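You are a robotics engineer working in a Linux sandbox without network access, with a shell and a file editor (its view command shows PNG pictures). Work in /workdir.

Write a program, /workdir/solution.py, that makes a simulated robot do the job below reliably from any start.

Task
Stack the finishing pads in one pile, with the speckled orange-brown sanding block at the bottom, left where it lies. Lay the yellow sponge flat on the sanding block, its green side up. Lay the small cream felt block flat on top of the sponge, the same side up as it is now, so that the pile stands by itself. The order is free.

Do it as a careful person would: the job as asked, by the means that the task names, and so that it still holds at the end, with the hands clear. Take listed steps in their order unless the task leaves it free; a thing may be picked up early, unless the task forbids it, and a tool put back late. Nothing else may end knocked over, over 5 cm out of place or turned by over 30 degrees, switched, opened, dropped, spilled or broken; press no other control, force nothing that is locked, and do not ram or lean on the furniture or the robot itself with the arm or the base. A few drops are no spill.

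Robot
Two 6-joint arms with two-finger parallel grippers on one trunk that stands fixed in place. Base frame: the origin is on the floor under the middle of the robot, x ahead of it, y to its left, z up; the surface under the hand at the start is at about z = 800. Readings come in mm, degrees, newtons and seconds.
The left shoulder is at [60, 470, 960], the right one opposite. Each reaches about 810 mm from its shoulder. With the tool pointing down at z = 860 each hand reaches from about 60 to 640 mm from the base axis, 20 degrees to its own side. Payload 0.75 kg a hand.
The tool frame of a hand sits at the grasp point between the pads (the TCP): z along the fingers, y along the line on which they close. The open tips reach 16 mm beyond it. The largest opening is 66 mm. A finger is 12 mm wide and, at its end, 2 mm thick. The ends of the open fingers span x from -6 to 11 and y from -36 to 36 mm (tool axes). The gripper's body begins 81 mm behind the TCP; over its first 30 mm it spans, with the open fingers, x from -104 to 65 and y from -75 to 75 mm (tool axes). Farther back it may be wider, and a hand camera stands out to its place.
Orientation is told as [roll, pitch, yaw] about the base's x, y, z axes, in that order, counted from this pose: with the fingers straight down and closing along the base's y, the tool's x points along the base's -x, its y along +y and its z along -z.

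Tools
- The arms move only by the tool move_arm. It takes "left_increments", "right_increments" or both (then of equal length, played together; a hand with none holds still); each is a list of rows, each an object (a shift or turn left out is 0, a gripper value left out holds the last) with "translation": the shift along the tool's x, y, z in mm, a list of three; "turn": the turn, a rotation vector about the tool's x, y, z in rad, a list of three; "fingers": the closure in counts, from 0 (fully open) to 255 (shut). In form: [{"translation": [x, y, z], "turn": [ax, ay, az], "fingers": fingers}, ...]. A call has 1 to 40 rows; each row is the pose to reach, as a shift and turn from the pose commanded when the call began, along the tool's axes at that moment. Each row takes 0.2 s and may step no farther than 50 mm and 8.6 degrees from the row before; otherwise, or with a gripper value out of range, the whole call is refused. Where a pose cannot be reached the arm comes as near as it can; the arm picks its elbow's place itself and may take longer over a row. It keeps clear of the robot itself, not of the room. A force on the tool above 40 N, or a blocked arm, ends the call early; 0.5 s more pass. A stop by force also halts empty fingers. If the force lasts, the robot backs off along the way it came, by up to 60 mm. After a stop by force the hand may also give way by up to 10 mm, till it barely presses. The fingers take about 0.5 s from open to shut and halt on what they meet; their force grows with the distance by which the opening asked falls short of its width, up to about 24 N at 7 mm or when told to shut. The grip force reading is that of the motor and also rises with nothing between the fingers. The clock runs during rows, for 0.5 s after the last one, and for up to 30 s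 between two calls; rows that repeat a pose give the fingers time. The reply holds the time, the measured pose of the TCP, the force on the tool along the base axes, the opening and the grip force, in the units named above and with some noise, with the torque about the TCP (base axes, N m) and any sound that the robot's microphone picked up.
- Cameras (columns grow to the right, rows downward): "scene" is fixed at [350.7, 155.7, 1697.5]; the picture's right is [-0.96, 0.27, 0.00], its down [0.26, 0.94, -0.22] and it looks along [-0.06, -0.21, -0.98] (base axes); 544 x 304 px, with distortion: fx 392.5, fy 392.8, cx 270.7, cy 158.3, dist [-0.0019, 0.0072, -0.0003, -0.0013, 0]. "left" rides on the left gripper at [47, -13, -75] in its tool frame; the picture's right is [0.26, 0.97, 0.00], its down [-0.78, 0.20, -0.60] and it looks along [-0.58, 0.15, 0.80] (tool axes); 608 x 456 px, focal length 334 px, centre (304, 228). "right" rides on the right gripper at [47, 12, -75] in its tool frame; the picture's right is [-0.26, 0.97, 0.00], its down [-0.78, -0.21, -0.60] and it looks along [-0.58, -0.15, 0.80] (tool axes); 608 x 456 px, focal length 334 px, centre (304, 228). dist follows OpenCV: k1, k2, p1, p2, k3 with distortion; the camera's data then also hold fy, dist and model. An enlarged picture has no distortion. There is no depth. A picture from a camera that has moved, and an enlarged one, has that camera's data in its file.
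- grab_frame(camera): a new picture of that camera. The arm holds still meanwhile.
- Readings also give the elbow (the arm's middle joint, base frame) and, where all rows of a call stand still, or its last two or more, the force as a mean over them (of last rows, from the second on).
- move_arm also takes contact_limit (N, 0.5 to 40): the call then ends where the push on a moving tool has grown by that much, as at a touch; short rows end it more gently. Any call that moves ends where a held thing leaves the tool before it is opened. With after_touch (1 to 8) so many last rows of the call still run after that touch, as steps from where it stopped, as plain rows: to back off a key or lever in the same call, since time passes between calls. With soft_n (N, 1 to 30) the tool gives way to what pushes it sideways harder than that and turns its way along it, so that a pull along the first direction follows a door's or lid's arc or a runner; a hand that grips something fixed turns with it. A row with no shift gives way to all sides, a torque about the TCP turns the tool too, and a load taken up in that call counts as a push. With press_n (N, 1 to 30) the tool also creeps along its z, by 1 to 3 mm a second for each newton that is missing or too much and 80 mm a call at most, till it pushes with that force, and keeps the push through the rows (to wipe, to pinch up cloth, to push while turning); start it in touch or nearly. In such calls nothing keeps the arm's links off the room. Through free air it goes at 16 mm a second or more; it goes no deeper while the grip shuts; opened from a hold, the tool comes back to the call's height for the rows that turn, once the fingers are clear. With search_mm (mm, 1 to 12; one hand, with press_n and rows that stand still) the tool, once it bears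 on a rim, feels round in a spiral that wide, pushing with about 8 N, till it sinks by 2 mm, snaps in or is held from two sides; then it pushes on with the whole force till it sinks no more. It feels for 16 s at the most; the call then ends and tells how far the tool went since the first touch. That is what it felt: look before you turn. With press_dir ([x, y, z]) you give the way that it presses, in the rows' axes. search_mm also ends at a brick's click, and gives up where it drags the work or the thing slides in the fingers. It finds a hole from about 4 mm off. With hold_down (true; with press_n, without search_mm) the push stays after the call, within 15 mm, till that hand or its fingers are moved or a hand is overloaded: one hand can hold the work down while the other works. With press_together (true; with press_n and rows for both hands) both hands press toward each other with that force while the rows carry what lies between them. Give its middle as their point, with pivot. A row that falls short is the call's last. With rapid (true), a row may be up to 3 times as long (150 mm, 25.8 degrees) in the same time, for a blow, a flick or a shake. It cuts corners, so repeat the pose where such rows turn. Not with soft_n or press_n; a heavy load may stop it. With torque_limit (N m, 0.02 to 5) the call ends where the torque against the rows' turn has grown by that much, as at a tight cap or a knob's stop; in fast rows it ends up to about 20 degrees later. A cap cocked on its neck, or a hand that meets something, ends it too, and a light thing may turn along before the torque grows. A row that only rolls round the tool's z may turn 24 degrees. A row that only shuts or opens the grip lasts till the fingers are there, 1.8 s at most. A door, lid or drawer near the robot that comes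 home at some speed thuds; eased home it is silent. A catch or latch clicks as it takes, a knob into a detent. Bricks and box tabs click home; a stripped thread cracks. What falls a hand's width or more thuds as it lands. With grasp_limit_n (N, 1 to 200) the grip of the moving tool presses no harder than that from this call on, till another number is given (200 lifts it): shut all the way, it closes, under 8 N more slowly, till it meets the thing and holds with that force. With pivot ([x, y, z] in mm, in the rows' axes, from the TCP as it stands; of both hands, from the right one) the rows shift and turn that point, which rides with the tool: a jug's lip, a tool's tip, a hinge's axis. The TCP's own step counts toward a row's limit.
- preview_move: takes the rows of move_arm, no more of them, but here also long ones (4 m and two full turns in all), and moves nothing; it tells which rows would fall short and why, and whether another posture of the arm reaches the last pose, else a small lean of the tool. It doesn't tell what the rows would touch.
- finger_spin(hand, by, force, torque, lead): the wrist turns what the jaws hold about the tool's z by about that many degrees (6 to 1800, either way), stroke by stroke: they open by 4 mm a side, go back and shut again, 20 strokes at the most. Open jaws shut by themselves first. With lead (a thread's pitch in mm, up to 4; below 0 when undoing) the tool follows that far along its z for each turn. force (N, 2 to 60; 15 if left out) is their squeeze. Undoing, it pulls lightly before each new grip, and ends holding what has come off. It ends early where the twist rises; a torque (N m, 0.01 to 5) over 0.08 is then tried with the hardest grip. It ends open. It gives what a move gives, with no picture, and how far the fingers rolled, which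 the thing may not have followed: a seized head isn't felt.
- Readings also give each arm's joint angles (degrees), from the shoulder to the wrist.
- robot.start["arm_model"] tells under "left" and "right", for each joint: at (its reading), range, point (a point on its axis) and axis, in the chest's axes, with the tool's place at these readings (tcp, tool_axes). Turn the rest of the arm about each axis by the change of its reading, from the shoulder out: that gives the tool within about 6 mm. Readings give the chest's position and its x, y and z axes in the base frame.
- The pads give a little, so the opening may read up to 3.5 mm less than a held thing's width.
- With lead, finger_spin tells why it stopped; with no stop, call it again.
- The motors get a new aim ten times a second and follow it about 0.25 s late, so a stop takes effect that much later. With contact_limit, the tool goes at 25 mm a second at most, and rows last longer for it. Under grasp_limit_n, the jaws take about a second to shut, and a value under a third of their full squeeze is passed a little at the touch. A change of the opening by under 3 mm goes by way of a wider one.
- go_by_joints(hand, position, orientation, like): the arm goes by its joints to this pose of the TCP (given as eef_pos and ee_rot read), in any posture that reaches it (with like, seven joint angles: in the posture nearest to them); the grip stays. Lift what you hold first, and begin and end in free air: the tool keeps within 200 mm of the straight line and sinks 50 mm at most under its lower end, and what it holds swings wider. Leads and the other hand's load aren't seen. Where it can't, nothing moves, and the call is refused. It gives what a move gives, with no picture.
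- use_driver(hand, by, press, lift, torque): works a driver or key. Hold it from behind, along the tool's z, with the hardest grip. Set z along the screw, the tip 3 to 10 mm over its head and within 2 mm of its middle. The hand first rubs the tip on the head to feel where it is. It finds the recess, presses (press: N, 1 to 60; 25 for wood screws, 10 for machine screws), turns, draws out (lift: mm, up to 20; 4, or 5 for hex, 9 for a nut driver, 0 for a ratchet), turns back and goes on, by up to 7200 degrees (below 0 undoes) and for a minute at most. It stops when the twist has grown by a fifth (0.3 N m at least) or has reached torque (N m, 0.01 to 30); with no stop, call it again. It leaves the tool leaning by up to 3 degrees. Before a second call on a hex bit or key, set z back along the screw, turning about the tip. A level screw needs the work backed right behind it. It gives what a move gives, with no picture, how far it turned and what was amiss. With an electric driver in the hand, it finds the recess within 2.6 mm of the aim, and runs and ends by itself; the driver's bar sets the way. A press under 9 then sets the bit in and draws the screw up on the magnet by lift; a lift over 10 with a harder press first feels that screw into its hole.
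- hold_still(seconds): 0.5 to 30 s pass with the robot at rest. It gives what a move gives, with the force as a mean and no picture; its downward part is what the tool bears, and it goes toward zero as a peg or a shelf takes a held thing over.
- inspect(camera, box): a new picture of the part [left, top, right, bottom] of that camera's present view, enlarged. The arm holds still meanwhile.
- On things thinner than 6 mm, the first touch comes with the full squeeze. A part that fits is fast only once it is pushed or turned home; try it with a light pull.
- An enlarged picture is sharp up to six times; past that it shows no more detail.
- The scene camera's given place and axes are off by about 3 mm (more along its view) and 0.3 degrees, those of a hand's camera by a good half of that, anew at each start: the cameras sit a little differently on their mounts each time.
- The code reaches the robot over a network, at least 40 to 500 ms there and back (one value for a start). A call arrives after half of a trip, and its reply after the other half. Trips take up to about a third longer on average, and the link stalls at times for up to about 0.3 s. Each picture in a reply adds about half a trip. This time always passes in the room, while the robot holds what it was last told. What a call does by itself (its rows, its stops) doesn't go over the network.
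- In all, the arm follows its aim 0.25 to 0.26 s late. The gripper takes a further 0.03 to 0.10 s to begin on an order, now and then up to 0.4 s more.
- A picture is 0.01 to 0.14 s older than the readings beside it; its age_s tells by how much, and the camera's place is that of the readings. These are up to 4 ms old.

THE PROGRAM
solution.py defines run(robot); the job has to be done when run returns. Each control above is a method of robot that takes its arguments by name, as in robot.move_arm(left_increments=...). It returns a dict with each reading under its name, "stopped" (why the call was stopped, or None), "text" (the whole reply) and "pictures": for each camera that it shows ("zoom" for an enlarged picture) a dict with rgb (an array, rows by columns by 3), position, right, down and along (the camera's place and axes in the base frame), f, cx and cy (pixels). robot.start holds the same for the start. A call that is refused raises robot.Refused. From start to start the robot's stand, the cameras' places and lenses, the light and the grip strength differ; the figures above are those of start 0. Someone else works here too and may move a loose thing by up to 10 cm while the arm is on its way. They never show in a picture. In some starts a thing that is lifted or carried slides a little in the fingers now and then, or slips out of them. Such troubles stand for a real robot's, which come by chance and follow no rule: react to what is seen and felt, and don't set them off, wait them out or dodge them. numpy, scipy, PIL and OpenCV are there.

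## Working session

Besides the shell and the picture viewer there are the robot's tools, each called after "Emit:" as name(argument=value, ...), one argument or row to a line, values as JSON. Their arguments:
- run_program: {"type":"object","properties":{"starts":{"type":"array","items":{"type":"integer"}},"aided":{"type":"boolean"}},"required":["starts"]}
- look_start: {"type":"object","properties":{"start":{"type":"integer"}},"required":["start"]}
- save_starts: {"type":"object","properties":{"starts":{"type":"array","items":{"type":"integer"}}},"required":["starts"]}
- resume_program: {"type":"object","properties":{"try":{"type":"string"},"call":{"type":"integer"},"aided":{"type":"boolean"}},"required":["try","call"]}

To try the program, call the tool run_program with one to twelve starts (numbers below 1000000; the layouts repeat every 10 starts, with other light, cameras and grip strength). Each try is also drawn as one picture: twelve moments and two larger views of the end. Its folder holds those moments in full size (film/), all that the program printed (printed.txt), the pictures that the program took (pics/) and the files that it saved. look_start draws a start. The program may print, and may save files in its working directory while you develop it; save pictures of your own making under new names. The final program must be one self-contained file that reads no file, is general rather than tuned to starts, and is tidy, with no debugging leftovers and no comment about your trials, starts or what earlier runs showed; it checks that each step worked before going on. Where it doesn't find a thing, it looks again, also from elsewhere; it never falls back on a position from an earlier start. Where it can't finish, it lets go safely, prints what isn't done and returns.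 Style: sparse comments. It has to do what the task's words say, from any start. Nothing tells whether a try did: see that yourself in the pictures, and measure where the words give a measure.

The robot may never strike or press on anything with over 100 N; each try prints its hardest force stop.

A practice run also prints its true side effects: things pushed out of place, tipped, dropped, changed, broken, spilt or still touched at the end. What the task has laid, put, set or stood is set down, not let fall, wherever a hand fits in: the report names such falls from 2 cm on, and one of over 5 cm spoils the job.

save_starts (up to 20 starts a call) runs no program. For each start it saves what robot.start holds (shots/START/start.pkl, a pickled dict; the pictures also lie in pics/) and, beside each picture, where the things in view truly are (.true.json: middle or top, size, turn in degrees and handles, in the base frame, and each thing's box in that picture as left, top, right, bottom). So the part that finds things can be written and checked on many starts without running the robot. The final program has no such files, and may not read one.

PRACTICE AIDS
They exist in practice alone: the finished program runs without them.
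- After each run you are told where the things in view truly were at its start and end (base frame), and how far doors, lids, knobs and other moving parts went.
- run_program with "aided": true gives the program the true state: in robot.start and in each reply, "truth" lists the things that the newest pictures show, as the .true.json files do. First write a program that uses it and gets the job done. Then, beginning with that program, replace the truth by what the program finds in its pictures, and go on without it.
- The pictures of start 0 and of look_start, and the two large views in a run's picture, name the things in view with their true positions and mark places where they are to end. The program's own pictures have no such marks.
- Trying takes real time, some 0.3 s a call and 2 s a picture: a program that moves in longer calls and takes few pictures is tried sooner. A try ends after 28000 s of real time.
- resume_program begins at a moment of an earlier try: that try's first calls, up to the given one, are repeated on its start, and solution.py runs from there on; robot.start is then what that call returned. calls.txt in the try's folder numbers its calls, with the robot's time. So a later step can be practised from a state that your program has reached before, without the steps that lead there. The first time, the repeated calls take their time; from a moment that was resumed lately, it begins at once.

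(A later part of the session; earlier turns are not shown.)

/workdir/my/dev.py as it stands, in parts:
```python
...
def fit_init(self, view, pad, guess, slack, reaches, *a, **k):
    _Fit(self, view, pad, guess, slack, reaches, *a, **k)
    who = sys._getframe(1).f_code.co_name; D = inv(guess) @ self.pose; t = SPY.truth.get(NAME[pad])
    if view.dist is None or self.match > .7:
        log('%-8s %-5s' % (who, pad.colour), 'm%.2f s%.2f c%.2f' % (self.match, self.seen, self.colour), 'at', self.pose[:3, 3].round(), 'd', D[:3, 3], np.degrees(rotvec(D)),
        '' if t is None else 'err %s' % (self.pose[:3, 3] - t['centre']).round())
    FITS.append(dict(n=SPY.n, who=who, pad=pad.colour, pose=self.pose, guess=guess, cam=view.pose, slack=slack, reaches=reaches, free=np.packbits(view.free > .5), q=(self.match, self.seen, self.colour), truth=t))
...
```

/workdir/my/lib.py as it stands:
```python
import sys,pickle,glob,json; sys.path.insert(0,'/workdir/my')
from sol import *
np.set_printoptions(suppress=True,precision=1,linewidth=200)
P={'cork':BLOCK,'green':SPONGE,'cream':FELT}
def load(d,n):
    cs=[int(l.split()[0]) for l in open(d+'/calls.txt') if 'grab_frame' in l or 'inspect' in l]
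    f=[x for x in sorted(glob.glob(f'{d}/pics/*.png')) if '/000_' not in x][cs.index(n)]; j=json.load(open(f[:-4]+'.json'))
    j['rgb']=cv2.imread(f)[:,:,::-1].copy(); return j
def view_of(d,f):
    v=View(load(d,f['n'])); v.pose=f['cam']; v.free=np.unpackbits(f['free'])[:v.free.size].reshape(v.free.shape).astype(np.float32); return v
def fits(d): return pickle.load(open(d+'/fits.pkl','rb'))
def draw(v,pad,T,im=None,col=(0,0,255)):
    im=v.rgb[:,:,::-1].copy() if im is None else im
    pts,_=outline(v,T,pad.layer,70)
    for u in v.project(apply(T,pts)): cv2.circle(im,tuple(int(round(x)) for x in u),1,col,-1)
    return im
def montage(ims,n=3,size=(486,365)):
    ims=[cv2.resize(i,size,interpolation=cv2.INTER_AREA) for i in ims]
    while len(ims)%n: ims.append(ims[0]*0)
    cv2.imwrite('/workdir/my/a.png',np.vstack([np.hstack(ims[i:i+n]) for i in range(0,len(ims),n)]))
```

Emit:
run_program(
  starts=[100,101,102,103,104,105,106,107,108,109],
)

```text
start 100: the program ran to its end; ended at 100 s after 59 calls; force stops 0; side effects: none; picture: runs/016_start100/film.png
truly, at the start (base frame, mm): sponge middle [435.0, -180.0, 816.0]; sanding block middle [435.0, 0.0, 815.0], turned -90.0 degrees; hard felt polishing block middle [435.0, 180.0, 811.0], turned -90.0 degrees; pine scrap middle [590.0, -280.0, 809.0], turned -20.0 degrees; battery pack middle [525.0, -406.0, 826.0], turned -90.0 degrees; right long clamp screw handle middle [656.0, -77.0, 852.0], turned to -0.0 degrees (shut -3024.0, open 1080.0); right long clamp clutch tab middle [700.0, -127.0, 853.0], turned to -0.0 degrees (shut 0.0, open 9.0); right long clamp sliding jaw middle [715.0, -142.0, 853.0], slid to 871.4 (shut 68.0, open 1000.0); cordless driver middle [618.0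, -410.0, 826.0], turned -90.0 degrees; driver trigger middle [624.0, -422.0, 826.0], slid to -0.0 (shut 0.0, open 8.0); right long clamp swivel pad middle [762.0, -85.0, 852.0], slid to -0.0 (shut -21.0, open 8.0); near cross clamp sliding jaw middle [779.0, -178.0, 837.0], slid to 458.2 (shut 68.0, open 1000.0); near cross clamp clutch tab middle [795.0, -193.0, 837.0], turned to -0.0 degrees (shut 0.0, open 9.0); near cross clamp middle [799.0, -225.0, 837.0], turned -90.0 degrees; driver chuck middle [665.0, -491.0, 826.0], turned to 0.0 degrees (shut 0.0, open 360.0)
truly, at the end (base frame, mm): sponge middle [437.0, -2.0, 846.0]; sanding block middle [435.0, 0.0, 815.0], turned -90.0 degrees; hard felt polishing block middle [438.0, 0.0, 873.0], turned -90.0 degrees; battery pack middle [525.0, -406.0, 826.0], turned -90.0 degrees; pine scrap middle [590.0, -280.0, 809.0], turned -20.0 degrees; driver trigger middle [624.0, -422.0, 826.0], slid to -0.0 (shut 0.0, open 8.0); cordless driver middle [618.0, -410.0, 826.0], turned -90.0 degrees; pine block with screws middle [555.0, -650.0, 819.0], turned -90.0 degrees; driver chuck middle [665.0, -491.0, 826.0], turned to 0.0 degrees (shut 0.0, open 360.0)
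truly, parts that move: right long clamp screw handle turns from -3024 (shut) to 1080 (open) degrees: -0 at the start, -0 to -0 on the way, -0 at the end; right long clamp clutch tab turns from 0 (shut) to 9 (open) degrees: -0 at the start, -0 to -0 on the way, -0 at the end; right long clamp sliding jaw slides from 68 (shut) to 1000 (open) mm: 871.4 at the start, 871.4 to 871.4 on the way, 871.4 at the end; driver trigger slides from 0 (shut) to 8 (open) mm: -0 at the start, -0 to -0 on the way, -0 at the end; right long clamp swivel pad slides from -21 (shut) to 8 (open) mm: -0 at the start, -0 to -0 on the way, -0 at the end; near cross clamp sliding jaw slides from 68 (shut) to 1000 (open) mm: 458.2 at the start, 458.2 to 458.2 on the way, 458.2 at the end; near cross clamp clutch tab turns from 0 (shut) to 9 (open) degrees: -0 at the start, -0 to -0 on the way, -0 at the end; driver chuck turns from 0 (shut) to 360 (open) degrees: 0 at the start, 0 to 0 on the way, 0 at the end
The pile stands.

start 101: the program ran to its end; ended at 112 s after 59 calls; force stops 0; side effects: none; picture: runs/016_start101/film.png
truly, at the start (base frame, mm): sponge middle [485.0, -230.0, 816.0]; sanding block middle [485.0, -50.0, 815.0], turned -90.0 degrees; hard felt polishing block middle [485.0, 130.0, 811.0], turned -90.0 degrees; battery pack middle [575.0, -456.0, 826.0], turned -90.0 degrees; pine scrap middle [640.0, -330.0, 809.0], turned -20.0 degrees; right long clamp screw handle middle [706.0, -127.0, 852.0], turned to -0.0 degrees (shut -3024.0, open 1080.0); cordless driver middle [668.0, -460.0, 826.0], turned -90.0 degrees; driver trigger middle [674.0, -472.0, 826.0], slid to -0.0 (shut 0.0, open 8.0); right long clamp clutch tab middle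 [750.0, -177.0, 853.0], turned to -0.0 degrees (shut 0.0, open 9.0); left long clamp screw handle middle [701.0, 182.0, 852.0], turned to 0.0 degrees (shut -3888.0, open 216.0); right long clamp sliding jaw middle [765.0, -192.0, 853.0], slid to 871.4 (shut 68.0, open 1000.0); left long clamp clutch tab middle [739.0, 217.0, 853.0], turned to -0.0 degrees (shut 0.0, open 9.0); driver chuck middle [715.0, -541.0, 826.0], turned to 0.0 degrees (shut 0.0, open 360.0)
truly, at the end (base frame, mm): sponge middle [486.0, -51.0, 846.0]; sanding block middle [485.0, -50.0, 815.0], turned -90.0 degrees; hard felt polishing block middle [488.0, -52.0, 873.0], turned -83.0 degrees; battery pack middle [575.0, -456.0, 826.0], turned -90.0 degrees; pine scrap middle [640.0, -330.0, 809.0], turned -20.0 degrees
truly, parts that move: right long clamp screw handle turns from -3024 (shut) to 1080 (open) degrees: -0 at the start, -0 to -0 on the way, -0 at the end; driver trigger slides from 0 (shut) to 8 (open) mm: -0 at the start, -0 to -0 on the way, -0 at the end; right long clamp clutch tab turns from 0 (shut) to 9 (open) degrees: -0 at the start, -0 to -0 on the way, -0 at the end; left long clamp screw handle turns from -3888 (shut) to 216 (open) degrees: 0 at the start, 0 to 0 on the way, 0 at the end; right long clamp sliding jaw slides from 68 (shut) to 1000 (open) mm: 871.4 at the start, 871.4 to 871.4 on the way, 871.4 at the end; left long clamp clutch tab turns from 0 (shut) to 9 (open) degrees: -0 at the start, -0 to -0 on the way, -0 at the end; driver chuck turns from 0 (shut) to 360 (open) degrees: 0 at the start, 0 to 0 on the way, 0 at the end; right long clamp swivel pad slides from -21 (shut) to 8 (open) mm: -0 at the start, -0 to -0 on the way, -0 at the end
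The pile stands.

start 102: the program ran to its end; ended at 91 s after 59 calls; force stops 0; side effects: none; picture: runs/016_start102/film.png
truly, at the start (base frame, mm): sponge middle [435.0, -230.0, 816.0]; sanding block middle [435.0, -50.0, 815.0], turned -90.0 degrees; hard felt polishing block middle [435.0, 130.0, 811.0], turned -90.0 degrees; left long clamp screw handle middle [651.0, 182.0, 852.0], turned to 0.0 degrees (shut -3888.0, open 216.0); pine scrap middle [590.0, -330.0, 809.0], turned -20.0 degrees; battery pack middle [525.0, -456.0, 826.0], turned -90.0 degrees; right long clamp screw handle middle [656.0, -127.0, 852.0], turned to -0.0 degrees (shut -3024.0, open 1080.0); left long clamp clutch tab middle [689.0, 217.0, 853.0], turned to -0.0 degrees (shut 0.0, open 9.0); right long clamp clutch tab middle [700.0, -177.0, 853.0], turned to -0.0 degrees (shut 0.0, open 9.0); right long clamp sliding jaw middle [715.0, -192.0, 853.0], slid to 871.4 (shut 68.0, open 1000.0); left long clamp sliding jaw middle [704.0, 234.0, 853.0], slid to 876.5 (shut 68.0, open 1000.0); cordless driver middle [618.0, -460.0, 826.0], turned -90.0 degrees; driver trigger middle [624.0, -472.0, 826.0], slid to -0.0 (shut 0.0, open 8.0); left long clamp swivel pad middle [758.0, 176.0, 852.0], slid to 0.0 (shut -27.0, open 2.0)
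truly, at the end (base frame, mm): sponge middle [434.0, -49.0, 846.0]; sanding block middle [435.0, -50.0, 815.0], turned -90.0 degrees; hard felt polishing block middle [436.0, -48.0, 873.0], turned -90.0 degrees; battery pack middle [525.0, -456.0, 826.0], turned -90.0 degrees; pine scrap middle [590.0, -330.0, 809.0], turned -20.0 degrees; driver trigger middle [624.0, -472.0, 826.0], slid to -0.0 (shut 0.0, open 8.0); cordless driver middle [618.0, -460.0, 826.0], turned -90.0 degrees
truly, parts that move: left long clamp screw handle turns from -3888 (shut) to 216 (open) degrees: 0 at the start, 0 to 0 on the way, 0 at the end; right long clamp screw handle turns from -3024 (shut) to 1080 (open) degrees: -0 at the start, -0 to -0 on the way, -0 at the end; left long clamp clutch tab turns from 0 (shut) to 9 (open) degrees: -0 at the start, -0 to -0 on the way, -0 at the end; right long clamp clutch tab turns from 0 (shut) to 9 (open) degrees: -0 at the start, -0 to -0 on the way, -0 at the end; right long clamp sliding jaw slides from 68 (shut) to 1000 (open) mm: 871.4 at the start, 871.4 to 871.4 on the way, 871.4 at the end; left long clamp sliding jaw slides from 68 (shut) to 1000 (open) mm: 876.5 at the start, 876.5 to 876.5 on the way, 876.5 at the end; driver trigger slides from 0 (shut) to 8 (open) mm: -0 at the start, -0 to -0 on the way, -0 at the end; left long clamp swivel pad slides from -27 (shut) to 2 (open) mm: 0 at the start, 0 to 0 on the way, 0 at the end
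The pile stands.

start 103: the program ran to its end; ended at 110 s after 59 calls; force stops 0; side effects: none; picture: runs/016_start103/film.png
truly, at the start (base frame, mm): sponge middle [435.0, -180.0, 816.0]; sanding block middle [435.0, 0.0, 815.0], turned -90.0 degrees; hard felt polishing block middle [435.0, 180.0, 811.0], turned -90.0 degrees; battery pack middle [525.0, -406.0, 826.0], turned -90.0 degrees; pine scrap middle [590.0, -280.0, 809.0], turned -20.0 degrees; cordless driver middle [618.0, -410.0, 826.0], turned -90.0 degrees; driver trigger middle [625.0, -422.0, 826.0], slid to -0.0 (shut 0.0, open 8.0); right long clamp screw handle middle [656.0, -77.0, 852.0], turned to -0.0 degrees (shut -3024.0, open 1080.0); right long clamp clutch tab middle [700.0, -127.0, 853.0], turned to -0.0 degrees (shut 0.0, open 9.0); left long clamp screw handle middle [651.0, 232.0, 852.0], turned to 0.0 degrees (shut -3888.0, open 216.0); right long clamp sliding jaw middle [715.0, -141.0, 853.0], slid to 871.4 (shut 68.0, open 1000.0); driver chuck middle [665.0, -490.0, 826.0], turned to 0.0 degrees (shut 0.0, open 360.0); left long clamp clutch tab middle [689.0, 267.0, 853.0], turned to -0.0 degrees (shut 0.0, open 9.0); near cross clamp sliding jaw middle [779.0, -178.0, 837.0], slid to 458.2 (shut 68.0, open 1000.0); left long clamp sliding jaw middle [704.0, 284.0, 853.0], slid to 876.5 (shut 68.0, open 1000.0); right long clamp swivel pad middle [762.0, -85.0, 852.0], slid to -0.0 (shut -21.0, open 8.0)
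truly, at the end (base frame, mm): sponge middle [437.0, -2.0, 846.0]; sanding block middle [435.0, 0.0, 815.0], turned -90.0 degrees; hard felt polishing block middle [432.0, -3.0, 873.0], turned -91.0 degrees; battery pack middle [525.0, -406.0, 826.0], turned -90.0 degrees; pine scrap middle [590.0, -280.0, 809.0], turned -20.0 degrees; cordless driver middle [618.0, -410.0, 826.0], turned -90.0 degrees; left long clamp screw handle middle [651.0, 232.0, 852.0], turned to 0.0 degrees (shut -3888.0, open 216.0); left long clamp clutch tab middle [689.0, 267.0, 853.0], turned to -0.0 degrees (shut 0.0, open 9.0)
truly, parts that move: driver trigger slides from 0 (shut) to 8 (open) mm: -0 at the start, -0 to -0 on the way, -0 at the end; right long clamp screw handle turns from -3024 (shut) to 1080 (open) degrees: -0 at the start, -0 to -0 on the way, -0 at the end; right long clamp clutch tab turns from 0 (shut) to 9 (open) degrees: -0 at the start, -0 to -0 on the way, -0 at the end; left long clamp screw handle turns from -3888 (shut) to 216 (open) degrees: 0 at the start, 0 to 0 on the way, 0 at the end; right long clamp sliding jaw slides from 68 (shut) to 1000 (open) mm: 871.4 at the start, 871.4 to 871.4 on the way, 871.4 at the end; driver chuck turns from 0 (shut) to 360 (open) degrees: 0 at the start, 0 to 0 on the way, 0 at the end; left long clamp clutch tab turns from 0 (shut) to 9 (open) degrees: -0 at the start, -0 to -0 on the way, -0 at the end; near cross clamp sliding jaw slides from 68 (shut) to 1000 (open) mm: 458.2 at the start, 458.2 to 458.2 on the way, 458.2 at the end
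The pile stands.

start 104: the program ran to its end; ended at 249 s after 124 calls; force stops 0; side effects: none; picture: runs/016_start104/film.png
truly, at the start (base frame, mm): sponge middle [485.0, -230.0, 816.0]; sanding block middle [485.0, -50.0, 815.0], turned -90.0 degrees; hard felt polishing block middle [485.0, 130.0, 811.0], turned -90.0 degrees; left long clamp screw handle middle [701.0, 182.0, 852.0], turned to 0.0 degrees (shut -3888.0, open 216.0); right long clamp screw handle middle [706.0, -127.0, 852.0], turned to -0.0 degrees (shut -3024.0, open 1080.0); left long clamp clutch tab middle [739.0, 217.0, 853.0], turned to -0.0 degrees (shut 0.0, open 9.0)
truly, at the end (base frame, mm): sponge middle [489.0, -48.0, 846.0]; sanding block middle [488.0, -50.0, 815.0], turned -88.0 degrees; hard felt polishing block middle [490.0, -49.0, 873.0], turned -87.0 degrees; battery pack middle [575.0, -456.0, 826.0], turned -90.0 degrees; pine scrap middle [640.0, -330.0, 809.0], turned -20.0 degrees; driver trigger middle [674.0, -472.0, 826.0], slid to -0.0 (shut 0.0, open 8.0); cordless driver middle [668.0, -460.0, 826.0], turned -90.0 degrees
truly, parts that move: left long clamp screw handle turns from -3888 (shut) to 216 (open) degrees: 0 at the start, 0 to 0 on the way, 0 at the end; right long clamp screw handle turns from -3024 (shut) to 1080 (open) degrees: -0 at the start, -0 to -0 on the way, -0 at the end; left long clamp clutch tab turns from 0 (shut) to 9 (open) degrees: -0 at the start, -0 to -0 on the way, -0 at the end; driver trigger slides from 0 (shut) to 8 (open) mm: -0 at the start, -0 to -0 on the way, -0 at the end; right long clamp clutch tab turns from 0 (shut) to 9 (open) degrees: -0 at the start, -0 to -0 on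 the way, -0 at the end; right long clamp sliding jaw slides from 68 (shut) to 1000 (open) mm: 871.4 at the start, 871.4 to 871.4 on the way, 871.4 at the end; right long clamp swivel pad slides from -21 (shut) to 8 (open) mm: -0 at the start, -0 to -0 on the way, -0 at the end; left long clamp sliding jaw slides from 68 (shut) to 1000 (open) mm: 876.5 at the start, 876.5 to 876.5 on the way, 876.5 at the end
Trying again: the sanding block is not where it was.
Trying again: the sanding block does not lie in the pile.
Trying again: the sanding block is not where it was.
Trying again: the sanding block is not in sight.
The pile stands.

start 105: the program ran to its end; ended at 347 s after 166 calls; force stops 0; side effects: none; picture: runs/016_start105/film.png
truly, at the start (base frame, mm): sponge middle [435.0, -230.0, 816.0]; sanding block middle [435.0, -50.0, 815.0], turned -90.0 degrees; hard felt polishing block middle [435.0, 130.0, 811.0], turned -90.0 degrees; pine scrap middle [590.0, -330.0, 809.0], turned -20.0 degrees; battery pack middle [525.0, -456.0, 826.0], turned -90.0 degrees; left long clamp screw handle middle [651.0, 182.0, 852.0], turned to 0.0 degrees (shut -3888.0, open 216.0); right long clamp screw handle middle [656.0, -127.0, 852.0], turned to -0.0 degrees (shut -3024.0, open 1080.0); right long clamp clutch tab middle [700.0, -177.0, 853.0], turned to -0.0 degrees (shut 0.0, open 9.0); right long clamp sliding jaw middle [715.0, -191.0, 853.0], slid to 871.4 (shut 68.0, open 1000.0); cordless driver middle [618.0, -460.0, 826.0], turned -90.0 degrees; left long clamp clutch tab middle [689.0, 217.0, 853.0], turned to -0.0 degrees (shut 0.0, open 9.0); driver trigger middle [625.0, -472.0, 826.0], slid to -0.0 (shut 0.0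, open 8.0); left long clamp sliding jaw middle [704.0, 234.0, 853.0], slid to 876.5 (shut 68.0, open 1000.0); right long clamp swivel pad middle [762.0, -135.0, 852.0], slid to -0.0 (shut -21.0, open 8.0); near cross clamp sliding jaw middle [779.0, -228.0, 837.0], slid to 458.2 (shut 68.0, open 1000.0); left long clamp swivel pad middle [758.0, 176.0, 852.0], slid to 0.0 (shut -27.0, open 2.0)
truly, at the end (base frame, mm): sponge middle [436.0, -52.0, 846.0]; sanding block middle [435.0, -50.0, 815.0], turned -90.0 degrees; hard felt polishing block middle [438.0, -54.0, 873.0], turned -73.0 degrees; battery pack middle [525.0, -456.0, 826.0], turned -90.0 degrees; pine scrap middle [590.0, -330.0, 809.0], turned -20.0 degrees; driver trigger middle [625.0, -472.0, 826.0], slid to -0.0 (shut 0.0, open 8.0); cordless driver middle [618.0, -460.0, 826.0], turned -90.0 degrees; left long clamp screw handle middle [651.0, 182.0, 852.0], turned to 0.0 degrees (shut -3888.0, open 216.0)
truly, parts that move: left long clamp screw handle turns from -3888 (shut) to 216 (open) degrees: 0 at the start, 0 to 0 on the way, 0 at the end; right long clamp screw handle turns from -3024 (shut) to 1080 (open) degrees: -0 at the start, -0 to -0 on the way, -0 at the end; right long clamp clutch tab turns from 0 (shut) to 9 (open) degrees: -0 at the start, -0 to -0 on the way, -0 at the end; right long clamp sliding jaw slides from 68 (shut) to 1000 (open) mm: 871.4 at the start, 871.4 to 871.4 on the way, 871.4 at the end; left long clamp clutch tab turns from 0 (shut) to 9 (open) degrees: -0 at the start, -0 to -0 on the way, -0 at the end; driver trigger slides from 0 (shut) to 8 (open) mm: -0 at the start, -0 to -0 on the way, -0 at the end; left long clamp sliding jaw slides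 from 68 (shut) to 1000 (open) mm: 876.5 at the start, 876.5 to 876.5 on the way, 876.5 at the end; right long clamp swivel pad slides from -21 (shut) to 8 (open) mm: -0 at the start, -0 to -0 on the way, -0 at the end
The pile stands.

start 106: the program ran to its end; ended at 103 s after 59 calls; force stops 0; side effects: none; picture: runs/016_start106/film.png
truly, at the start (base frame, mm): sponge middle [435.0, -180.0, 816.0]; sanding block middle [435.0, 0.0, 815.0], turned -90.0 degrees; hard felt polishing block middle [435.0, 180.0, 811.0], turned -90.0 degrees; pine scrap middle [590.0, -280.0, 809.0], turned -20.0 degrees; battery pack middle [525.0, -406.0, 826.0], turned -90.0 degrees; right long clamp screw handle middle [656.0, -77.0, 852.0], turned to -0.0 degrees (shut -3024.0, open 1080.0); right long clamp clutch tab middle [700.0, -127.0, 853.0], turned to -0.0 degrees (shut 0.0, open 9.0); cordless driver middle [618.0, -410.0, 826.0], turned -90.0 degrees; driver trigger middle [624.0, -422.0, 826.0], slid to -0.0 (shut 0.0, open 8.0); right long clamp sliding jaw middle [715.0, -142.0, 853.0], slid to 871.4 (shut 68.0, open 1000.0); right long clamp swivel pad middle [762.0, -85.0, 852.0], slid to -0.0 (shut -21.0, open 8.0)
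truly, at the end (base frame, mm): sponge middle [437.0, 0.0, 846.0]; sanding block middle [435.0, 0.0, 815.0], turned -90.0 degrees; hard felt polishing block middle [436.0, 1.0, 873.0], turned -91.0 degrees; battery pack middle [525.0, -406.0, 826.0], turned -90.0 degrees; pine scrap middle [590.0, -280.0, 809.0], turned -20.0 degrees; driver trigger middle [624.0, -422.0, 826.0], slid to -0.0 (shut 0.0, open 8.0); cordless driver middle [618.0, -410.0, 826.0], turned -90.0 degrees; pine block with screws middle [555.0, -650.0, 819.0], turned -90.0 degrees; driver chuck middle [665.0, -491.0, 826.0], turned to 0.0 degrees (shut 0.0, open 360.0)
truly, parts that move: right long clamp screw handle turns from -3024 (shut) to 1080 (open) degrees: -0 at the start, -0 to -0 on the way, -0 at the end; right long clamp clutch tab turns from 0 (shut) to 9 (open) degrees: -0 at the start, -0 to -0 on the way, -0 at the end; driver trigger slides from 0 (shut) to 8 (open) mm: -0 at the start, -0 to -0 on the way, -0 at the end; right long clamp sliding jaw slides from 68 (shut) to 1000 (open) mm: 871.4 at the start, 871.4 to 871.4 on the way, 871.4 at the end; right long clamp swivel pad slides from -21 (shut) to 8 (open) mm: -0 at the start, -0 to -0 on the way, -0 at the end; left long clamp screw handle turns from -3888 (shut) to 216 (open) degrees: 0 at the start, 0 to 0 on the way, 0 at the end; left long clamp clutch tab turns from 0 (shut) to 9 (open) degrees: -0 at the start, -0 to -0 on the way, -0 at the end; driver chuck turns from 0 (shut) to 360 (open) degrees: 0 at the start, 0 to 0 on the way, 0 at the end
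The pile stands.

start 107: the program ran to its end; ended at 111 s after 59 calls; force stops 0; side effects: none; picture: runs/016_start107/film.png
truly, at the start (base frame, mm): sponge middle [485.0, -230.0, 816.0]; sanding block middle [485.0, -50.0, 815.0], turned -90.0 degrees; hard felt polishing block middle [485.0, 130.0, 811.0], turned -90.0 degrees; pine scrap middle [640.0, -330.0, 809.0], turned -20.0 degrees; battery pack middle [575.0, -456.0, 826.0], turned -90.0 degrees; right long clamp screw handle middle [706.0, -127.0, 852.0], turned to -0.0 degrees (shut -3024.0, open 1080.0); right long clamp clutch tab middle [750.0, -177.0, 853.0], turned to -0.0 degrees (shut 0.0, open 9.0)
truly, at the end (base frame, mm): sponge middle [482.0, -53.0, 846.0]; sanding block middle [485.0, -50.0, 815.0], turned -90.0 degrees; hard felt polishing block middle [485.0, -52.0, 873.0], turned -83.0 degrees; battery pack middle [575.0, -456.0, 826.0], turned -90.0 degrees; pine scrap middle [640.0, -330.0, 809.0], turned -20.0 degrees
truly, parts that move: right long clamp screw handle turns from -3024 (shut) to 1080 (open) degrees: -0 at the start, -0 to -0 on the way, -0 at the end; right long clamp clutch tab turns from 0 (shut) to 9 (open) degrees: -0 at the start, -0 to -0 on the way, -0 at the end; driver trigger slides from 0 (shut) to 8 (open) mm: -0 at the start, -0 to -0 on the way, -0 at the end; left long clamp screw handle turns from -3888 (shut) to 216 (open) degrees: 0 at the start, 0 to 0 on the way, 0 at the end; right long clamp sliding jaw slides from 68 (shut) to 1000 (open) mm: 871.4 at the start, 871.4 to 871.4 on the way, 871.4 at the end; right long clamp swivel pad slides from -21 (shut) to 8 (open) mm: -0 at the start, -0 to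 -0 on the way, -0 at the end; left long clamp clutch tab turns from 0 (shut) to 9 (open) degrees: -0 at the start, -0 to -0 on the way, -0 at the end; left long clamp sliding jaw slides from 68 (shut) to 1000 (open) mm: 876.5 at the start, 876.5 to 876.5 on the way, 876.5 at the end
The pile stands.

start 108: the program ran to its end; ended at 94 s after 59 calls; force stops 0; side effects: none; picture: runs/016_start108/film.png
truly, at the start (base frame, mm): sponge middle [435.0, -230.0, 816.0]; sanding block middle [435.0, -50.0, 815.0], turned -90.0 degrees; hard felt polishing block middle [435.0, 130.0, 811.0], turned -90.0 degrees; pine scrap middle [590.0, -330.0, 809.0], turned -20.0 degrees; battery pack middle [525.0, -456.0, 826.0], turned -90.0 degrees; right long clamp screw handle middle [656.0, -127.0, 852.0], turned to -0.0 degrees (shut -3024.0, open 1080.0); right long clamp clutch tab middle [700.0, -177.0, 853.0], turned to -0.0 degrees (shut 0.0, open 9.0); left long clamp screw handle middle [651.0, 182.0, 852.0], turned to 0.0 degrees (shut -3888.0, open 216.0); cordless driver middle [618.0, -460.0, 826.0], turned -90.0 degrees; right long clamp sliding jaw middle [715.0, -192.0, 853.0], slid to 871.4 (shut 68.0, open 1000.0); driver trigger middle [624.0, -472.0, 826.0], slid to -0.0 (shut 0.0, open 8.0)
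truly, at the end (base frame, mm): sponge middle [438.0, -51.0, 846.0]; sanding block middle [435.0, -50.0, 815.0], turned -90.0 degrees; hard felt polishing block middle [439.0, -52.0, 873.0], turned -90.0 degrees; battery pack middle [525.0, -456.0, 826.0], turned -90.0 degrees; pine scrap middle [590.0, -330.0, 809.0], turned -20.0 degrees; driver trigger middle [624.0, -472.0, 826.0], slid to -0.0 (shut 0.0, open 8.0); cordless driver middle [618.0, -460.0, 826.0], turned -90.0 degrees; left long clamp screw handle middle [651.0, 182.0, 852.0], turned to 0.0 degrees (shut -3888.0, open 216.0)
truly, parts that move: right long clamp screw handle turns from -3024 (shut) to 1080 (open) degrees: -0 at the start, -0 to -0 on the way, -0 at the end; right long clamp clutch tab turns from 0 (shut) to 9 (open) degrees: -0 at the start, -0 to -0 on the way, -0 at the end; left long clamp screw handle turns from -3888 (shut) to 216 (open) degrees: 0 at the start, 0 to 0 on the way, 0 at the end; right long clamp sliding jaw slides from 68 (shut) to 1000 (open) mm: 871.4 at the start, 871.4 to 871.4 on the way, 871.4 at the end; driver trigger slides from 0 (shut) to 8 (open) mm: -0 at the start, -0 to -0 on the way, -0 at the end; right long clamp swivel pad slides from -21 (shut) to 8 (open) mm: -0 at the start, -0 to -0 on the way, -0 at the end; left long clamp clutch tab turns from 0 (shut) to 9 (open) degrees: -0 at the start, -0 to -0 on the way, -0 at the end; left long clamp sliding jaw slides from 68 (shut) to 1000 (open) mm: 876.5 at the start, 876.5 to 876.5 on the way, 876.5 at the end
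The pile stands.

start 109: the program ran to its end; ended at 94 s after 59 calls; force stops 0; side effects: none; picture: runs/016_start109/film.png
truly, at the start (base frame, mm): sponge middle [435.0, -180.0, 816.0]; sanding block middle [435.0, 0.0, 815.0], turned -90.0 degrees; hard felt polishing block middle [435.0, 180.0, 811.0], turned -90.0 degrees; left long clamp screw handle middle [651.0, 232.0, 852.0], turned to 0.0 degrees (shut -3888.0, open 216.0); right long clamp screw handle middle [656.0, -77.0, 852.0], turned to -0.0 degrees (shut -3024.0, open 1080.0); left long clamp clutch tab middle [689.0, 267.0, 853.0], turned to -0.0 degrees (shut 0.0, open 9.0); battery pack middle [525.0, -406.0, 826.0], turned -90.0 degrees; pine scrap middle [590.0, -280.0, 809.0], turned -20.0 degrees; left long clamp sliding jaw middle [704.0, 284.0, 853.0], slid to 876.5 (shut 68.0, open 1000.0)
truly, at the end (base frame, mm): sponge middle [436.0, 0.0, 846.0]; sanding block middle [435.0, 0.0, 815.0], turned -90.0 degrees; hard felt polishing block middle [438.0, 3.0, 873.0], turned -90.0 degrees; battery pack middle [525.0, -406.0, 826.0], turned -90.0 degrees; pine scrap middle [590.0, -280.0, 809.0], turned -20.0 degrees; driver trigger middle [624.0, -422.0, 826.0], slid to -0.0 (shut 0.0, open 8.0); cordless driver middle [618.0, -410.0, 826.0], turned -90.0 degrees; pine block with screws middle [555.0, -650.0, 819.0], turned -90.0 degrees; driver chuck middle [665.0, -491.0, 826.0], turned to 0.0 degrees (shut 0.0, open 360.0)
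truly, parts that move: left long clamp screw handle turns from -3888 (shut) to 216 (open) degrees: 0 at the start, 0 to 0 on the way, 0 at the end; right long clamp screw handle turns from -3024 (shut) to 1080 (open) degrees: -0 at the start, -0 to -0 on the way, -0 at the end; left long clamp clutch tab turns from 0 (shut) to 9 (open) degrees: -0 at the start, -0 to -0 on the way, -0 at the end; left long clamp sliding jaw slides from 68 (shut) to 1000 (open) mm: 876.5 at the start, 876.5 to 876.5 on the way, 876.5 at the end; driver trigger slides from 0 (shut) to 8 (open) mm: -0 at the start, -0 to -0 on the way, -0 at the end; driver chuck turns from 0 (shut) to 360 (open) degrees: 0 at the start, 0 to 0 on the way, 0 at the end; right long clamp clutch tab turns from 0 (shut) to 9 (open) degrees: -0 at the start, -0 to -0 on the way, -0 at the end; right long clamp sliding jaw slides from 68 (shut) to 1000 (open) mm: 871.4 at the start, 871.4 to 871.4 on the way, 871.4 at the end
The pile stands.
```

```bash
cd /workdir; echo == 104; grep -vE "twist|pick|approach|in_hand|miss" runs/016_start104/out.txt | cut -c1-115 | head -24; echo == 105; grep -E "plan|PILE|check|SAY|STOP" runs/016_start105/out.txt | cut -c1-115 | head -40
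```

```text
== 104
  3   9.7 search   cream m1.00 s1.00 c1.00 at [487. 131. 811.] d [ 0.7 -0.3 -0. ] [-0.   0.  -0.2] 
  3   9.7 search   green m0.99 s1.00 c1.00 at [ 484. -229.  816.] d [-1.6 -0.8 -0. ] [-0.  -0.1 -0.3] 
  3   9.7 search   cork  m1.00 s1.00 c1.00 at [487. -48. 815.] d [0.1 0.1 0. ] [-0.  -0.   0.2] 
  3   9.7 plan right 33 50 [487. -48. 846.] yaw 90 stretch 573
  5  17.1 find_near cork  m0.96 s1.00 c0.54 at [486. -47. 821.] d [1.1 0.8 6. ] [ 1.4 -2.9  0.2] 
  5  17.1 SAY Trying again: the sanding block is not where it was.
  7  21.3 search   cream m1.00 s1.00 c1.00 at [487. 131. 811.] d [ 0.7 -0.3 -0. ] [-0.   0.  -0.2] 
  7  21.3 search   cream m0.81 s1.00 c0.92 at [ 679. -182.  811.] d [-0.9  0.1 -0. ] [ 0.  -0.   1.5] 
  7  21.3 search   green m0.99 s1.00 c1.00 at [ 484. -229.  816.] d [-1.6 -0.8 -0. ] [-0.  -0.1 -0.4] 
  7  21.3 search   cork  m1.00 s1.00 c1.00 at [487. -48. 815.] d [ 0.1 -0.   0. ] [-0.  -0.   0.1] 
  9  27.4 <genexpr> green m1.00 s0.89 c1.00 at [ 491. -229.  819.] d [-11.5  -4.6 -26.8] [ 0.5  0.4 -0.5] 
  9  27.4 <genexpr> cork  m0.00 s0.20 c0.00 at [ 490. -230.  788.] d [0. 0. 0.] [0. 0. 0.] 
  9  27.4 <genexpr> cork  m0.00 s0.20 c0.00 at [ 490. -229.  788.] d [0. 0. 0.] [0. 0. 0.] 
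 12  35.1 <genexpr> green m0.86 s0.67 c1.00 at [ 483. -231.  812.] d [-13.4   3.2 -34.5] [ 6.3  3.9 -4.2] 
 12  35.1 <genexpr> cork  m0.52 s0.21 c0.00 at [ 489. -243.  780.] d [ -8.7 -10.8   0. ] [0.  0.  0.1] 
 12  35.1 <genexpr> cork  m0.45 s0.21 c0.00 at [ 489. -243.  780.] d [ -9.1 -10.7   0. ] [ 0.  -0.   0.1] 
 12  35.1 SAY Trying again: the sanding block does not lie in the pile.
 14  40.2 search   cream m1.00 s1.00 c1.00 at [487. 131. 811.] d [ 0.7 -0.3 -0. ] [-0.   0.  -0.2] 
 14  40.2 search   green m0.75 s1.00 c1.00 at [ 487. -215.  846.] d [ 1.2 -0.  -0. ] [-0.  -0.   0.3] 
 14  40.2 search   cork  m1.00 s1.00 c1.00 at [487. -48. 815.] d [0.1 0.1 0. ] [-0.  -0.   0.2] 
 16  46.4 find_near cork  m0.98 s0.31 c0.95 at [448.  12. 822.] d [-15.4  -5.4   7.1] [ 0.3 -1.7  4.3] 
 16  46.4 find_near cork  m1.00 s0.28 c0.97 at [474.  35. 824.] d [  0.8 -18.4   8.6] [ 0.7  0.4 -5.8] 
 18  50.4 find_near cork  m1.00 s1.00 c0.99 at [474. -38. 796.] d [-20.3  -4.4 -19.2] [-2.2 -6.6  5.8] 
 18  50.4 find_near cork  m0.55 s1.00 c0.87 at [472. -65. 789.] d [ -0.7  18.3 -25.6] [  6.8 -23.7 -29.4] 
== 105
  3  10.3 plan right 28 50 [438. -44. 846.] yaw 90 stretch 553
 29  60.3 PILE green [ 1.   2.5 31. ] tilt 0.0 true None
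 31  64.8 plan left 30 4 [439. -42. 873.] yaw -90 stretch 571
 60 123.8 PILE green [ 1.2 20.5 31. ] tilt 0.0 true None
 60 123.8 PILE cream [ -1.6 -24.3  27. ] tilt 0.0 true None
 62 128.3 plan right 25 8 [ 438. -294.  811.] yaw 60 stretch 363
 86 182.9 PILE green [ 1.  21.9 31. ] tilt 0.0 true None
 88 187.5 plan left 33 50 [398. 136. 816.] yaw -90 stretch 442
110 236.0 plan left 33 50 [438. -44. 846.] yaw -74 stretch 591
136 287.2 PILE green [ 0.6 -4.5 31. ] tilt 0.0 true None
138 292.5 plan right 25 8 [439. -49. 873.] yaw 107 stretch 552
164 342.1 PILE green [ 3.9 -0.7 31. ] tilt 0.0 true None
164 342.1 PILE cream [ 0.8 -3.9 27. ] tilt 0.0 true None
166 346.6 SAY The pile stands.
```

```bash
cd /workdir && sed -i 's/who = sys._getframe(1).f_code.co_name; D/who = sys._getframe(1).f_code.co_name; who = sys._getframe(2).f_code.co_name if who[0] == "<" else who; D/' my/dev.py && grep -E "^ (5[0-9]|60|8[0-6]) " runs/016_start105/out.txt | grep -v miss | cut -c1-115; grep -vE "twist|search|find_near" runs/016_start104/out.txt | awk '$1>15' | cut -c1-125 | head -32;  cat > my/t11.py <<'E'
from lib import *
ims=[]
for a in sys.argv[1:]:
    d,n=a.split(':'); n=int(n); d='runs/'+d; im=None
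    for f in fits(d):
        if f['n']==n:
            v=view_of(d,f); im=draw(v,P[f['pad']],f['pose'],im,{'cork':(255,0,0),'green':(0,255,255),'cream':(0,0,255)}[f['pad']])
    if im is None: im=load(d,n)['rgb'][:,:,::-1].copy()
    cv2.putText(im,a,(5,20),0,.6,(0,255,255),2); ims.append(im)
montage(ims)
E
python3 my/t11.py 016_start104:5 016_start104:16 016_start104:18 016_start105:60 016_start105:86 016_start105:136
```

```text
 51 102.9 in_hand  cream m0.74 s0.77 c0.76 at [433. -51. 898.] d [-2.2 -0.6  5.6] [1.7 2.9 0.7] 
 57 114.9 <genexpr> cream m0.96 s1.00 c1.00 at [438. -52. 878.] d [10.6 -0.9  5.3] [ 0.   0.8 -0.9] 
 57 114.9 <genexpr> green m0.99 s0.66 c1.00 at [439. -30. 849.] d [21.6 -1.2 -2.3] [0.6 0.8 0.1] 
 57 114.9 <genexpr> green m0.99 s0.66 c1.00 at [439. -30. 849.] d [-21.6   1.2  -2.3] [-0.6 -0.8  0.1] 
 57 114.9 <genexpr> cork  m0.00 s0.21 c0.00 at [438. -33. 818.] d [ 0.  0. -0.] [ 0. -0. -0.] 
 57 114.9 <genexpr> cork  m0.00 s0.22 c0.00 at [439. -30. 818.] d [0. 0. 0.] [ 0.  0. -0.] 
 60 123.8 <genexpr> cream m1.00 s1.00 c1.00 at [442. -59. 877.] d [17.6  3.3  3.9] [ 0.5 -0.9 -2.9] 
 60 123.8 <genexpr> green m0.75 s0.78 c1.00 at [445. -36. 848.] d [23.7 -1.2 -1.3] [-0.6  1.3  0.1] 
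 60 123.8 <genexpr> green m0.75 s0.78 c1.00 at [445. -36. 848.] d [-23.7   1.2  -1.3] [ 0.6 -1.3  0.1] 
 60 123.8 <genexpr> cork  m1.00 s0.33 c1.00 at [444. -58. 818.] d [-18.1  -0.5   0.1] [-0.   0.1  1.8] 
 60 123.8 <genexpr> cork  m1.00 s0.33 c1.00 at [444. -58. 818.] d [-20.5   0.7   0.1] [-0.   0.1  1.4] 
 60 123.8 PILE green [ 1.2 20.5 31. ] tilt 0.0 true None
 60 123.8 PILE cream [ -1.6 -24.3  27. ] tilt 0.0 true None
 84 175.1 search   cream m1.00 s1.00 c1.00 at [ 437. -288.  811.] d [-2.   0.2 -0. ] [ 0.  -0.   0.6] 
 84 175.1 search   green m1.00 s1.00 c1.00 at [438. -25. 846.] d [-0.6  0.  -0. ] [-0.  -0.  -1.5] 
 86 182.9 <genexpr> green m1.00 s1.00 c1.00 at [442. -35. 846.] d [-11.   -3.3   0.2] [ 0.5  0.2 -1.1] 
 86 182.9 <genexpr> cork  m0.80 s0.35 c1.00 at [440. -57. 815.] d [-1.4 -0.3  0.1] [-0.   0.1  0.4] 
 86 182.9 <genexpr> cork  m0.80 s0.35 c1.00 at [440. -57. 815.] d [-21.9   0.3   0.1] [-0.   0.   1.7] 
 86 182.9 PILE green [ 1.  21.9 31. ] tilt 0.0 true None
 20  56.0 plan right 33 50 [447.   7. 846.] yaw 84 stretch 580
 23  66.0 SAY Trying again: the sanding block is not where it was.
 31  86.0 plan left 35 -8 [ 410. -130.  811.] yaw -90 stretch 588
 36  95.8    miss left approach [ 1.3 -0.8  3.2] [0.1 0.  0. ] stretch 481
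 37  95.8 approach cream m0.96 s1.00 c0.88 at [476. 124. 801.] d [ 0.5 -1.4  0.8] [ 0.  -0.1 -0.5] 
 38  98.0    miss left approach [-2.6 -1.  -2.1] [-0.1  0.2  0.1] stretch 475
 39  98.0 approach cream m0.93 s0.97 c0.92 at [474. 124. 802.] d [ 0.6 -1.4  0.9] [ 0.1 -0.5 -0.5] 
 40  99.4    miss left transfer [-3.6  0.6 -3.2] [-0.6 -0.3 -0.4] stretch 475
 42 102.5    miss left transfer [4.6 0.3 2.4] [0.2 0.1 0.5] stretch 480
 43 102.5 in_hand  cream m0.93 s0.73 c0.86 at [476. 125. 826.] d [-0.  -3.7 -1.4] [ 0.3 -0.2  0.5] 
 44 107.9    miss left carry [-2.6  4.7  3.3] [ 1.  -0.1 -0.1] stretch 600
 45 110.3    miss left lower [-0.6  4.9 -0.8] [ 0.8  0.3 -0.3] stretch 596
 46 110.3 in_hand  cream m0.94 s0.74 c0.96 at [ 411. -126.  823.] d [-0.1  0.  -0.1] [-0.1 -0.4 -0.1] 
 47 112.3    miss left lower [-2.6  3.6  3.1] [0.2 0.4 0.3] stretch 597
 49 114.9    miss left release [-0.8 -1.6  5. ] [0.5 0.4 0.2] stretch 596
 50 117.0    miss left release [-2.   1.4  4.4] [0.2 0.6 0.2] stretch 596
 51 119.0    miss left park [-6.9 10.   3.6] [0.1 0.3 0.3] stretch 596
 66 157.5 SAY Trying again: the sanding block is not in sight.
 68 163.2 plan right 33 50 [491. -48. 846.] yaw 91 stretch 576
 78 179.5 approach green m1.00 s0.68 c1.00 at [ 488. -233.  818.] d [-2.1 -0.4 -0.3] [-0.  -0.3 -0.1] 
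 80 181.6 approach green m1.00 s0.47 c1.00 at [ 489. -233.  818.] d [-0.4 -1.   0.8] [ 0.   0.3 -0.1] 
 84 187.1 in_hand  green m1.00 s0.33 c1.00 at [ 489. -233.  840.] d [ 0.   0.7 -0.9] [-0.2 -0.3  0.2] 
 86 190.9 in_hand  green m0.98 s0.34 c1.00 at [491. -76. 868.] d [-0.2 -0.  -0.3] [-0.1  0.   0.1] 
 86 190.9 aim      cork  m0.95 s0.33 c0.99 at [492. -51. 820.] d [-0.3  0.4 -0.3] [-0.   0.   0.2] 
 88 193.2 in_hand  green m1.00 s0.34 c1.00 at [492. -50. 859.] d [0.1 0.  0.2] [-0.  -0.6  0.1] 
 89 195.0    miss right lower [-1.   0.9 -1.7] [ 0.  0. -0.] stretch 563
 91 198.8    miss right release [ 2.3 -1.2  1.3] [-0.   0.   0.2] stretch 574
 92 200.9    miss right release [0.3 0.1 2.9] [-0.1 -0.1 -0.1] stretch 580
 94 203.1 <genexpr> green m1.00 s1.00 c1.00 at [495. -50. 847.] d [-1.8 -4.3  0.8] [-0.7  0.5 -0.7] 
 94 203.1 <genexpr> cork  m0.97 s0.26 c0.00 at [495. -54. 816.] d [-4.   0.8  0. ] [-0.   0.  -0.1] 
 94 203.1 <genexpr> cork  m0.97 s0.26 c0.00 at [495. -54. 816.] d [-4.   0.8  0. ] [-0.   0.  -0.1] 
 94 203.1 PILE green [ 0.7  4.  31. ] tilt 0.0 true None
```

View /workdir/my/a.png

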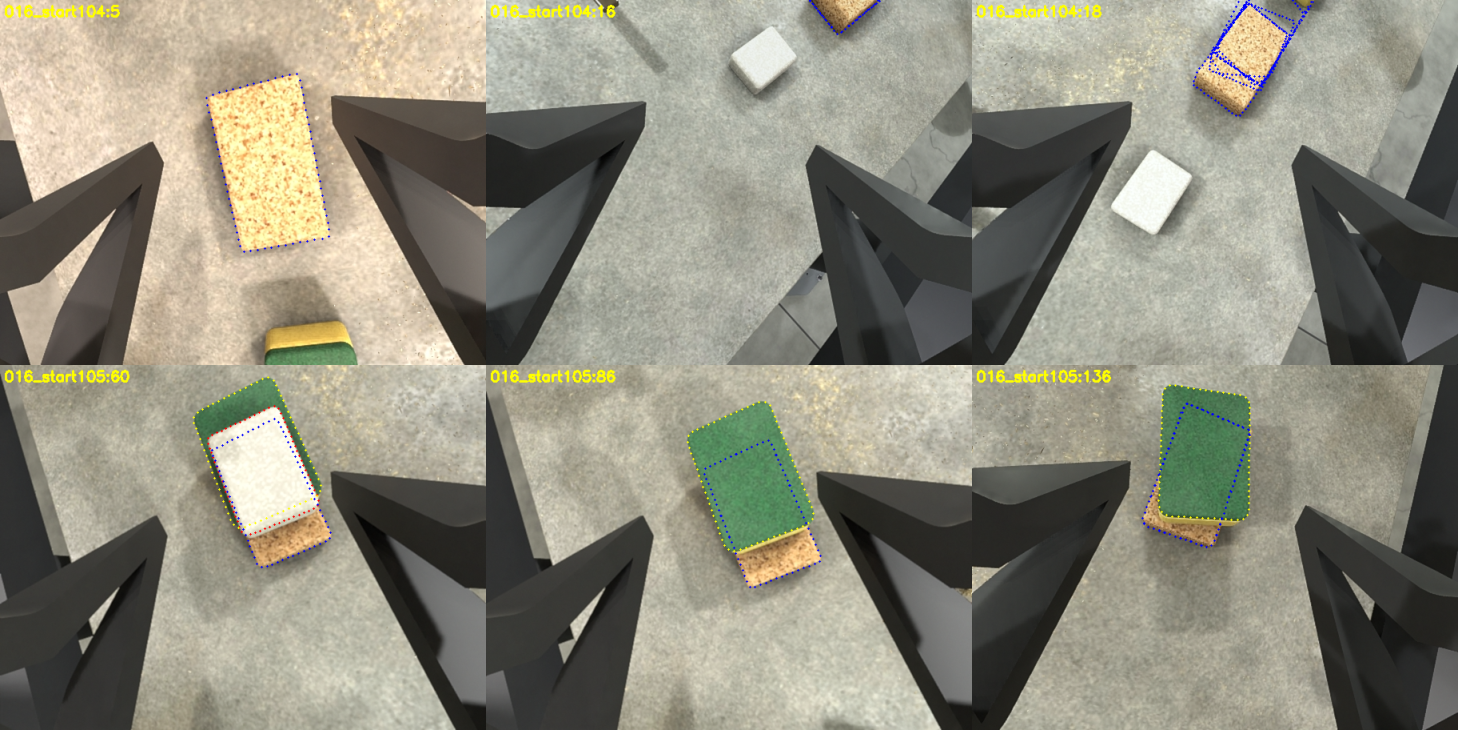

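```bash
cd /workdir && for d in runs/016_start*; do echo ${d#runs/016_} $(grep -E "in_hand +cream" $d/out.txt | head -3 | sed -E 's/^ *([0-9]+) +[0-9.]+ in_hand +cream (m[0-9.]+).* d (\[[^]]*\]) (\[[^]]*\]).*/\1 \2 \3\4 |/' | tr -s ' '); done; python3 my/t11.py 016_start105:{47,49,51} 016_start103:{47,49,51}
```

```text
start100 47 m0.88 [ 0.9 -2. 0.2][ 0. 0.2 -0.3] | 49 m0.91 [-0.1 0. 0.1][-0.2 -1.1 -0.3] | 51 m0.89 [ 0.2 0.1 -0. ][-0.4 1.9 -0.1] |
start101 47 m0.96 [ 1.2 0.4 -0.3][ 0.3 -0.4 -0. ] | 49 m0.93 [-0.2 -0. 0.1][-0.3 0. -0.3] | 51 m0.96 [-0. 0. -0.1][ 0.4 -0.4 0.2] |
start102 47 m1.00 [ 1.1 1.2 -0.2][-0.4 -0.2 0.1] | 49 m0.83 [-0.1 0. -0.1][-0.1 -1. -0.1] | 51 m0.96 [ 0.3 -0. -0.3][0.2 1. 0.2] |
start103 47 m0.70 [-0.4 1.4 -2.7][-0.4 -4.9 0.3] | 49 m0.95 [-0.5 -0.2 3.4][0.4 4.2 0.1] | 51 m0.88 [ 0.1 0.1 -0.1][-0.1 1.7 -0. ] |
start104 43 m0.93 [-0. -3.7 -1.4][ 0.3 -0.2 0.5] | 46 m0.94 [-0.1 0. -0.1][-0.1 -0.4 -0.1] | 112 m0.88 [0.1 0.2 0.3][0.2 0.2 0.1] |
start105 47 m1.00 [-1.2 0.5 0. ][-0.2 0.1 0.1] | 49 m0.89 [ 1. 0.2 -2.1][-0.4 2.2 0.2] | 51 m0.74 [-2.2 -0.6 5.6][1.7 2.9 0.7] |
start106 47 m0.90 [ 0.4 -0.2 0.5][-0.2 0.3 -0.2] | 49 m0.95 [-0.1 -0. 0.3][ 0.1 -0.9 -0.2] | 51 m0.94 [ 0.1 0.1 -0.1][0.1 1.3 0.1] |
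start107 47 m0.92 [ 1.5 -0.2 0.5][0.5 0. 0.4] | 49 m0.94 [-0.3 -0.1 -2.3][-0.2 4.2 -0.4] | 51 m0.93 [ 0. 0.1 -0.3][ 0.2 -0.3 0. ] |
start108 47 m0.98 [-0.9 -1.1 0. ][-0.2 0.3 -0.2] | 49 m0.94 [-0.1 0. -0.2][ 0.2 -1. -0.1] | 51 m0.86 [0.2 0.1 0.1][-0.6 1.6 -0.1] |
start109 47 m0.92 [ 1.9 -1.4 0.2][-0.3 0.3 0. ] | 49 m0.95 [-0.1 0. 0.3][ 0.1 -0.8 -0.2] | 51 m0.90 [ 0.1 0. -0.1][0.1 1.3 0.1] |
```

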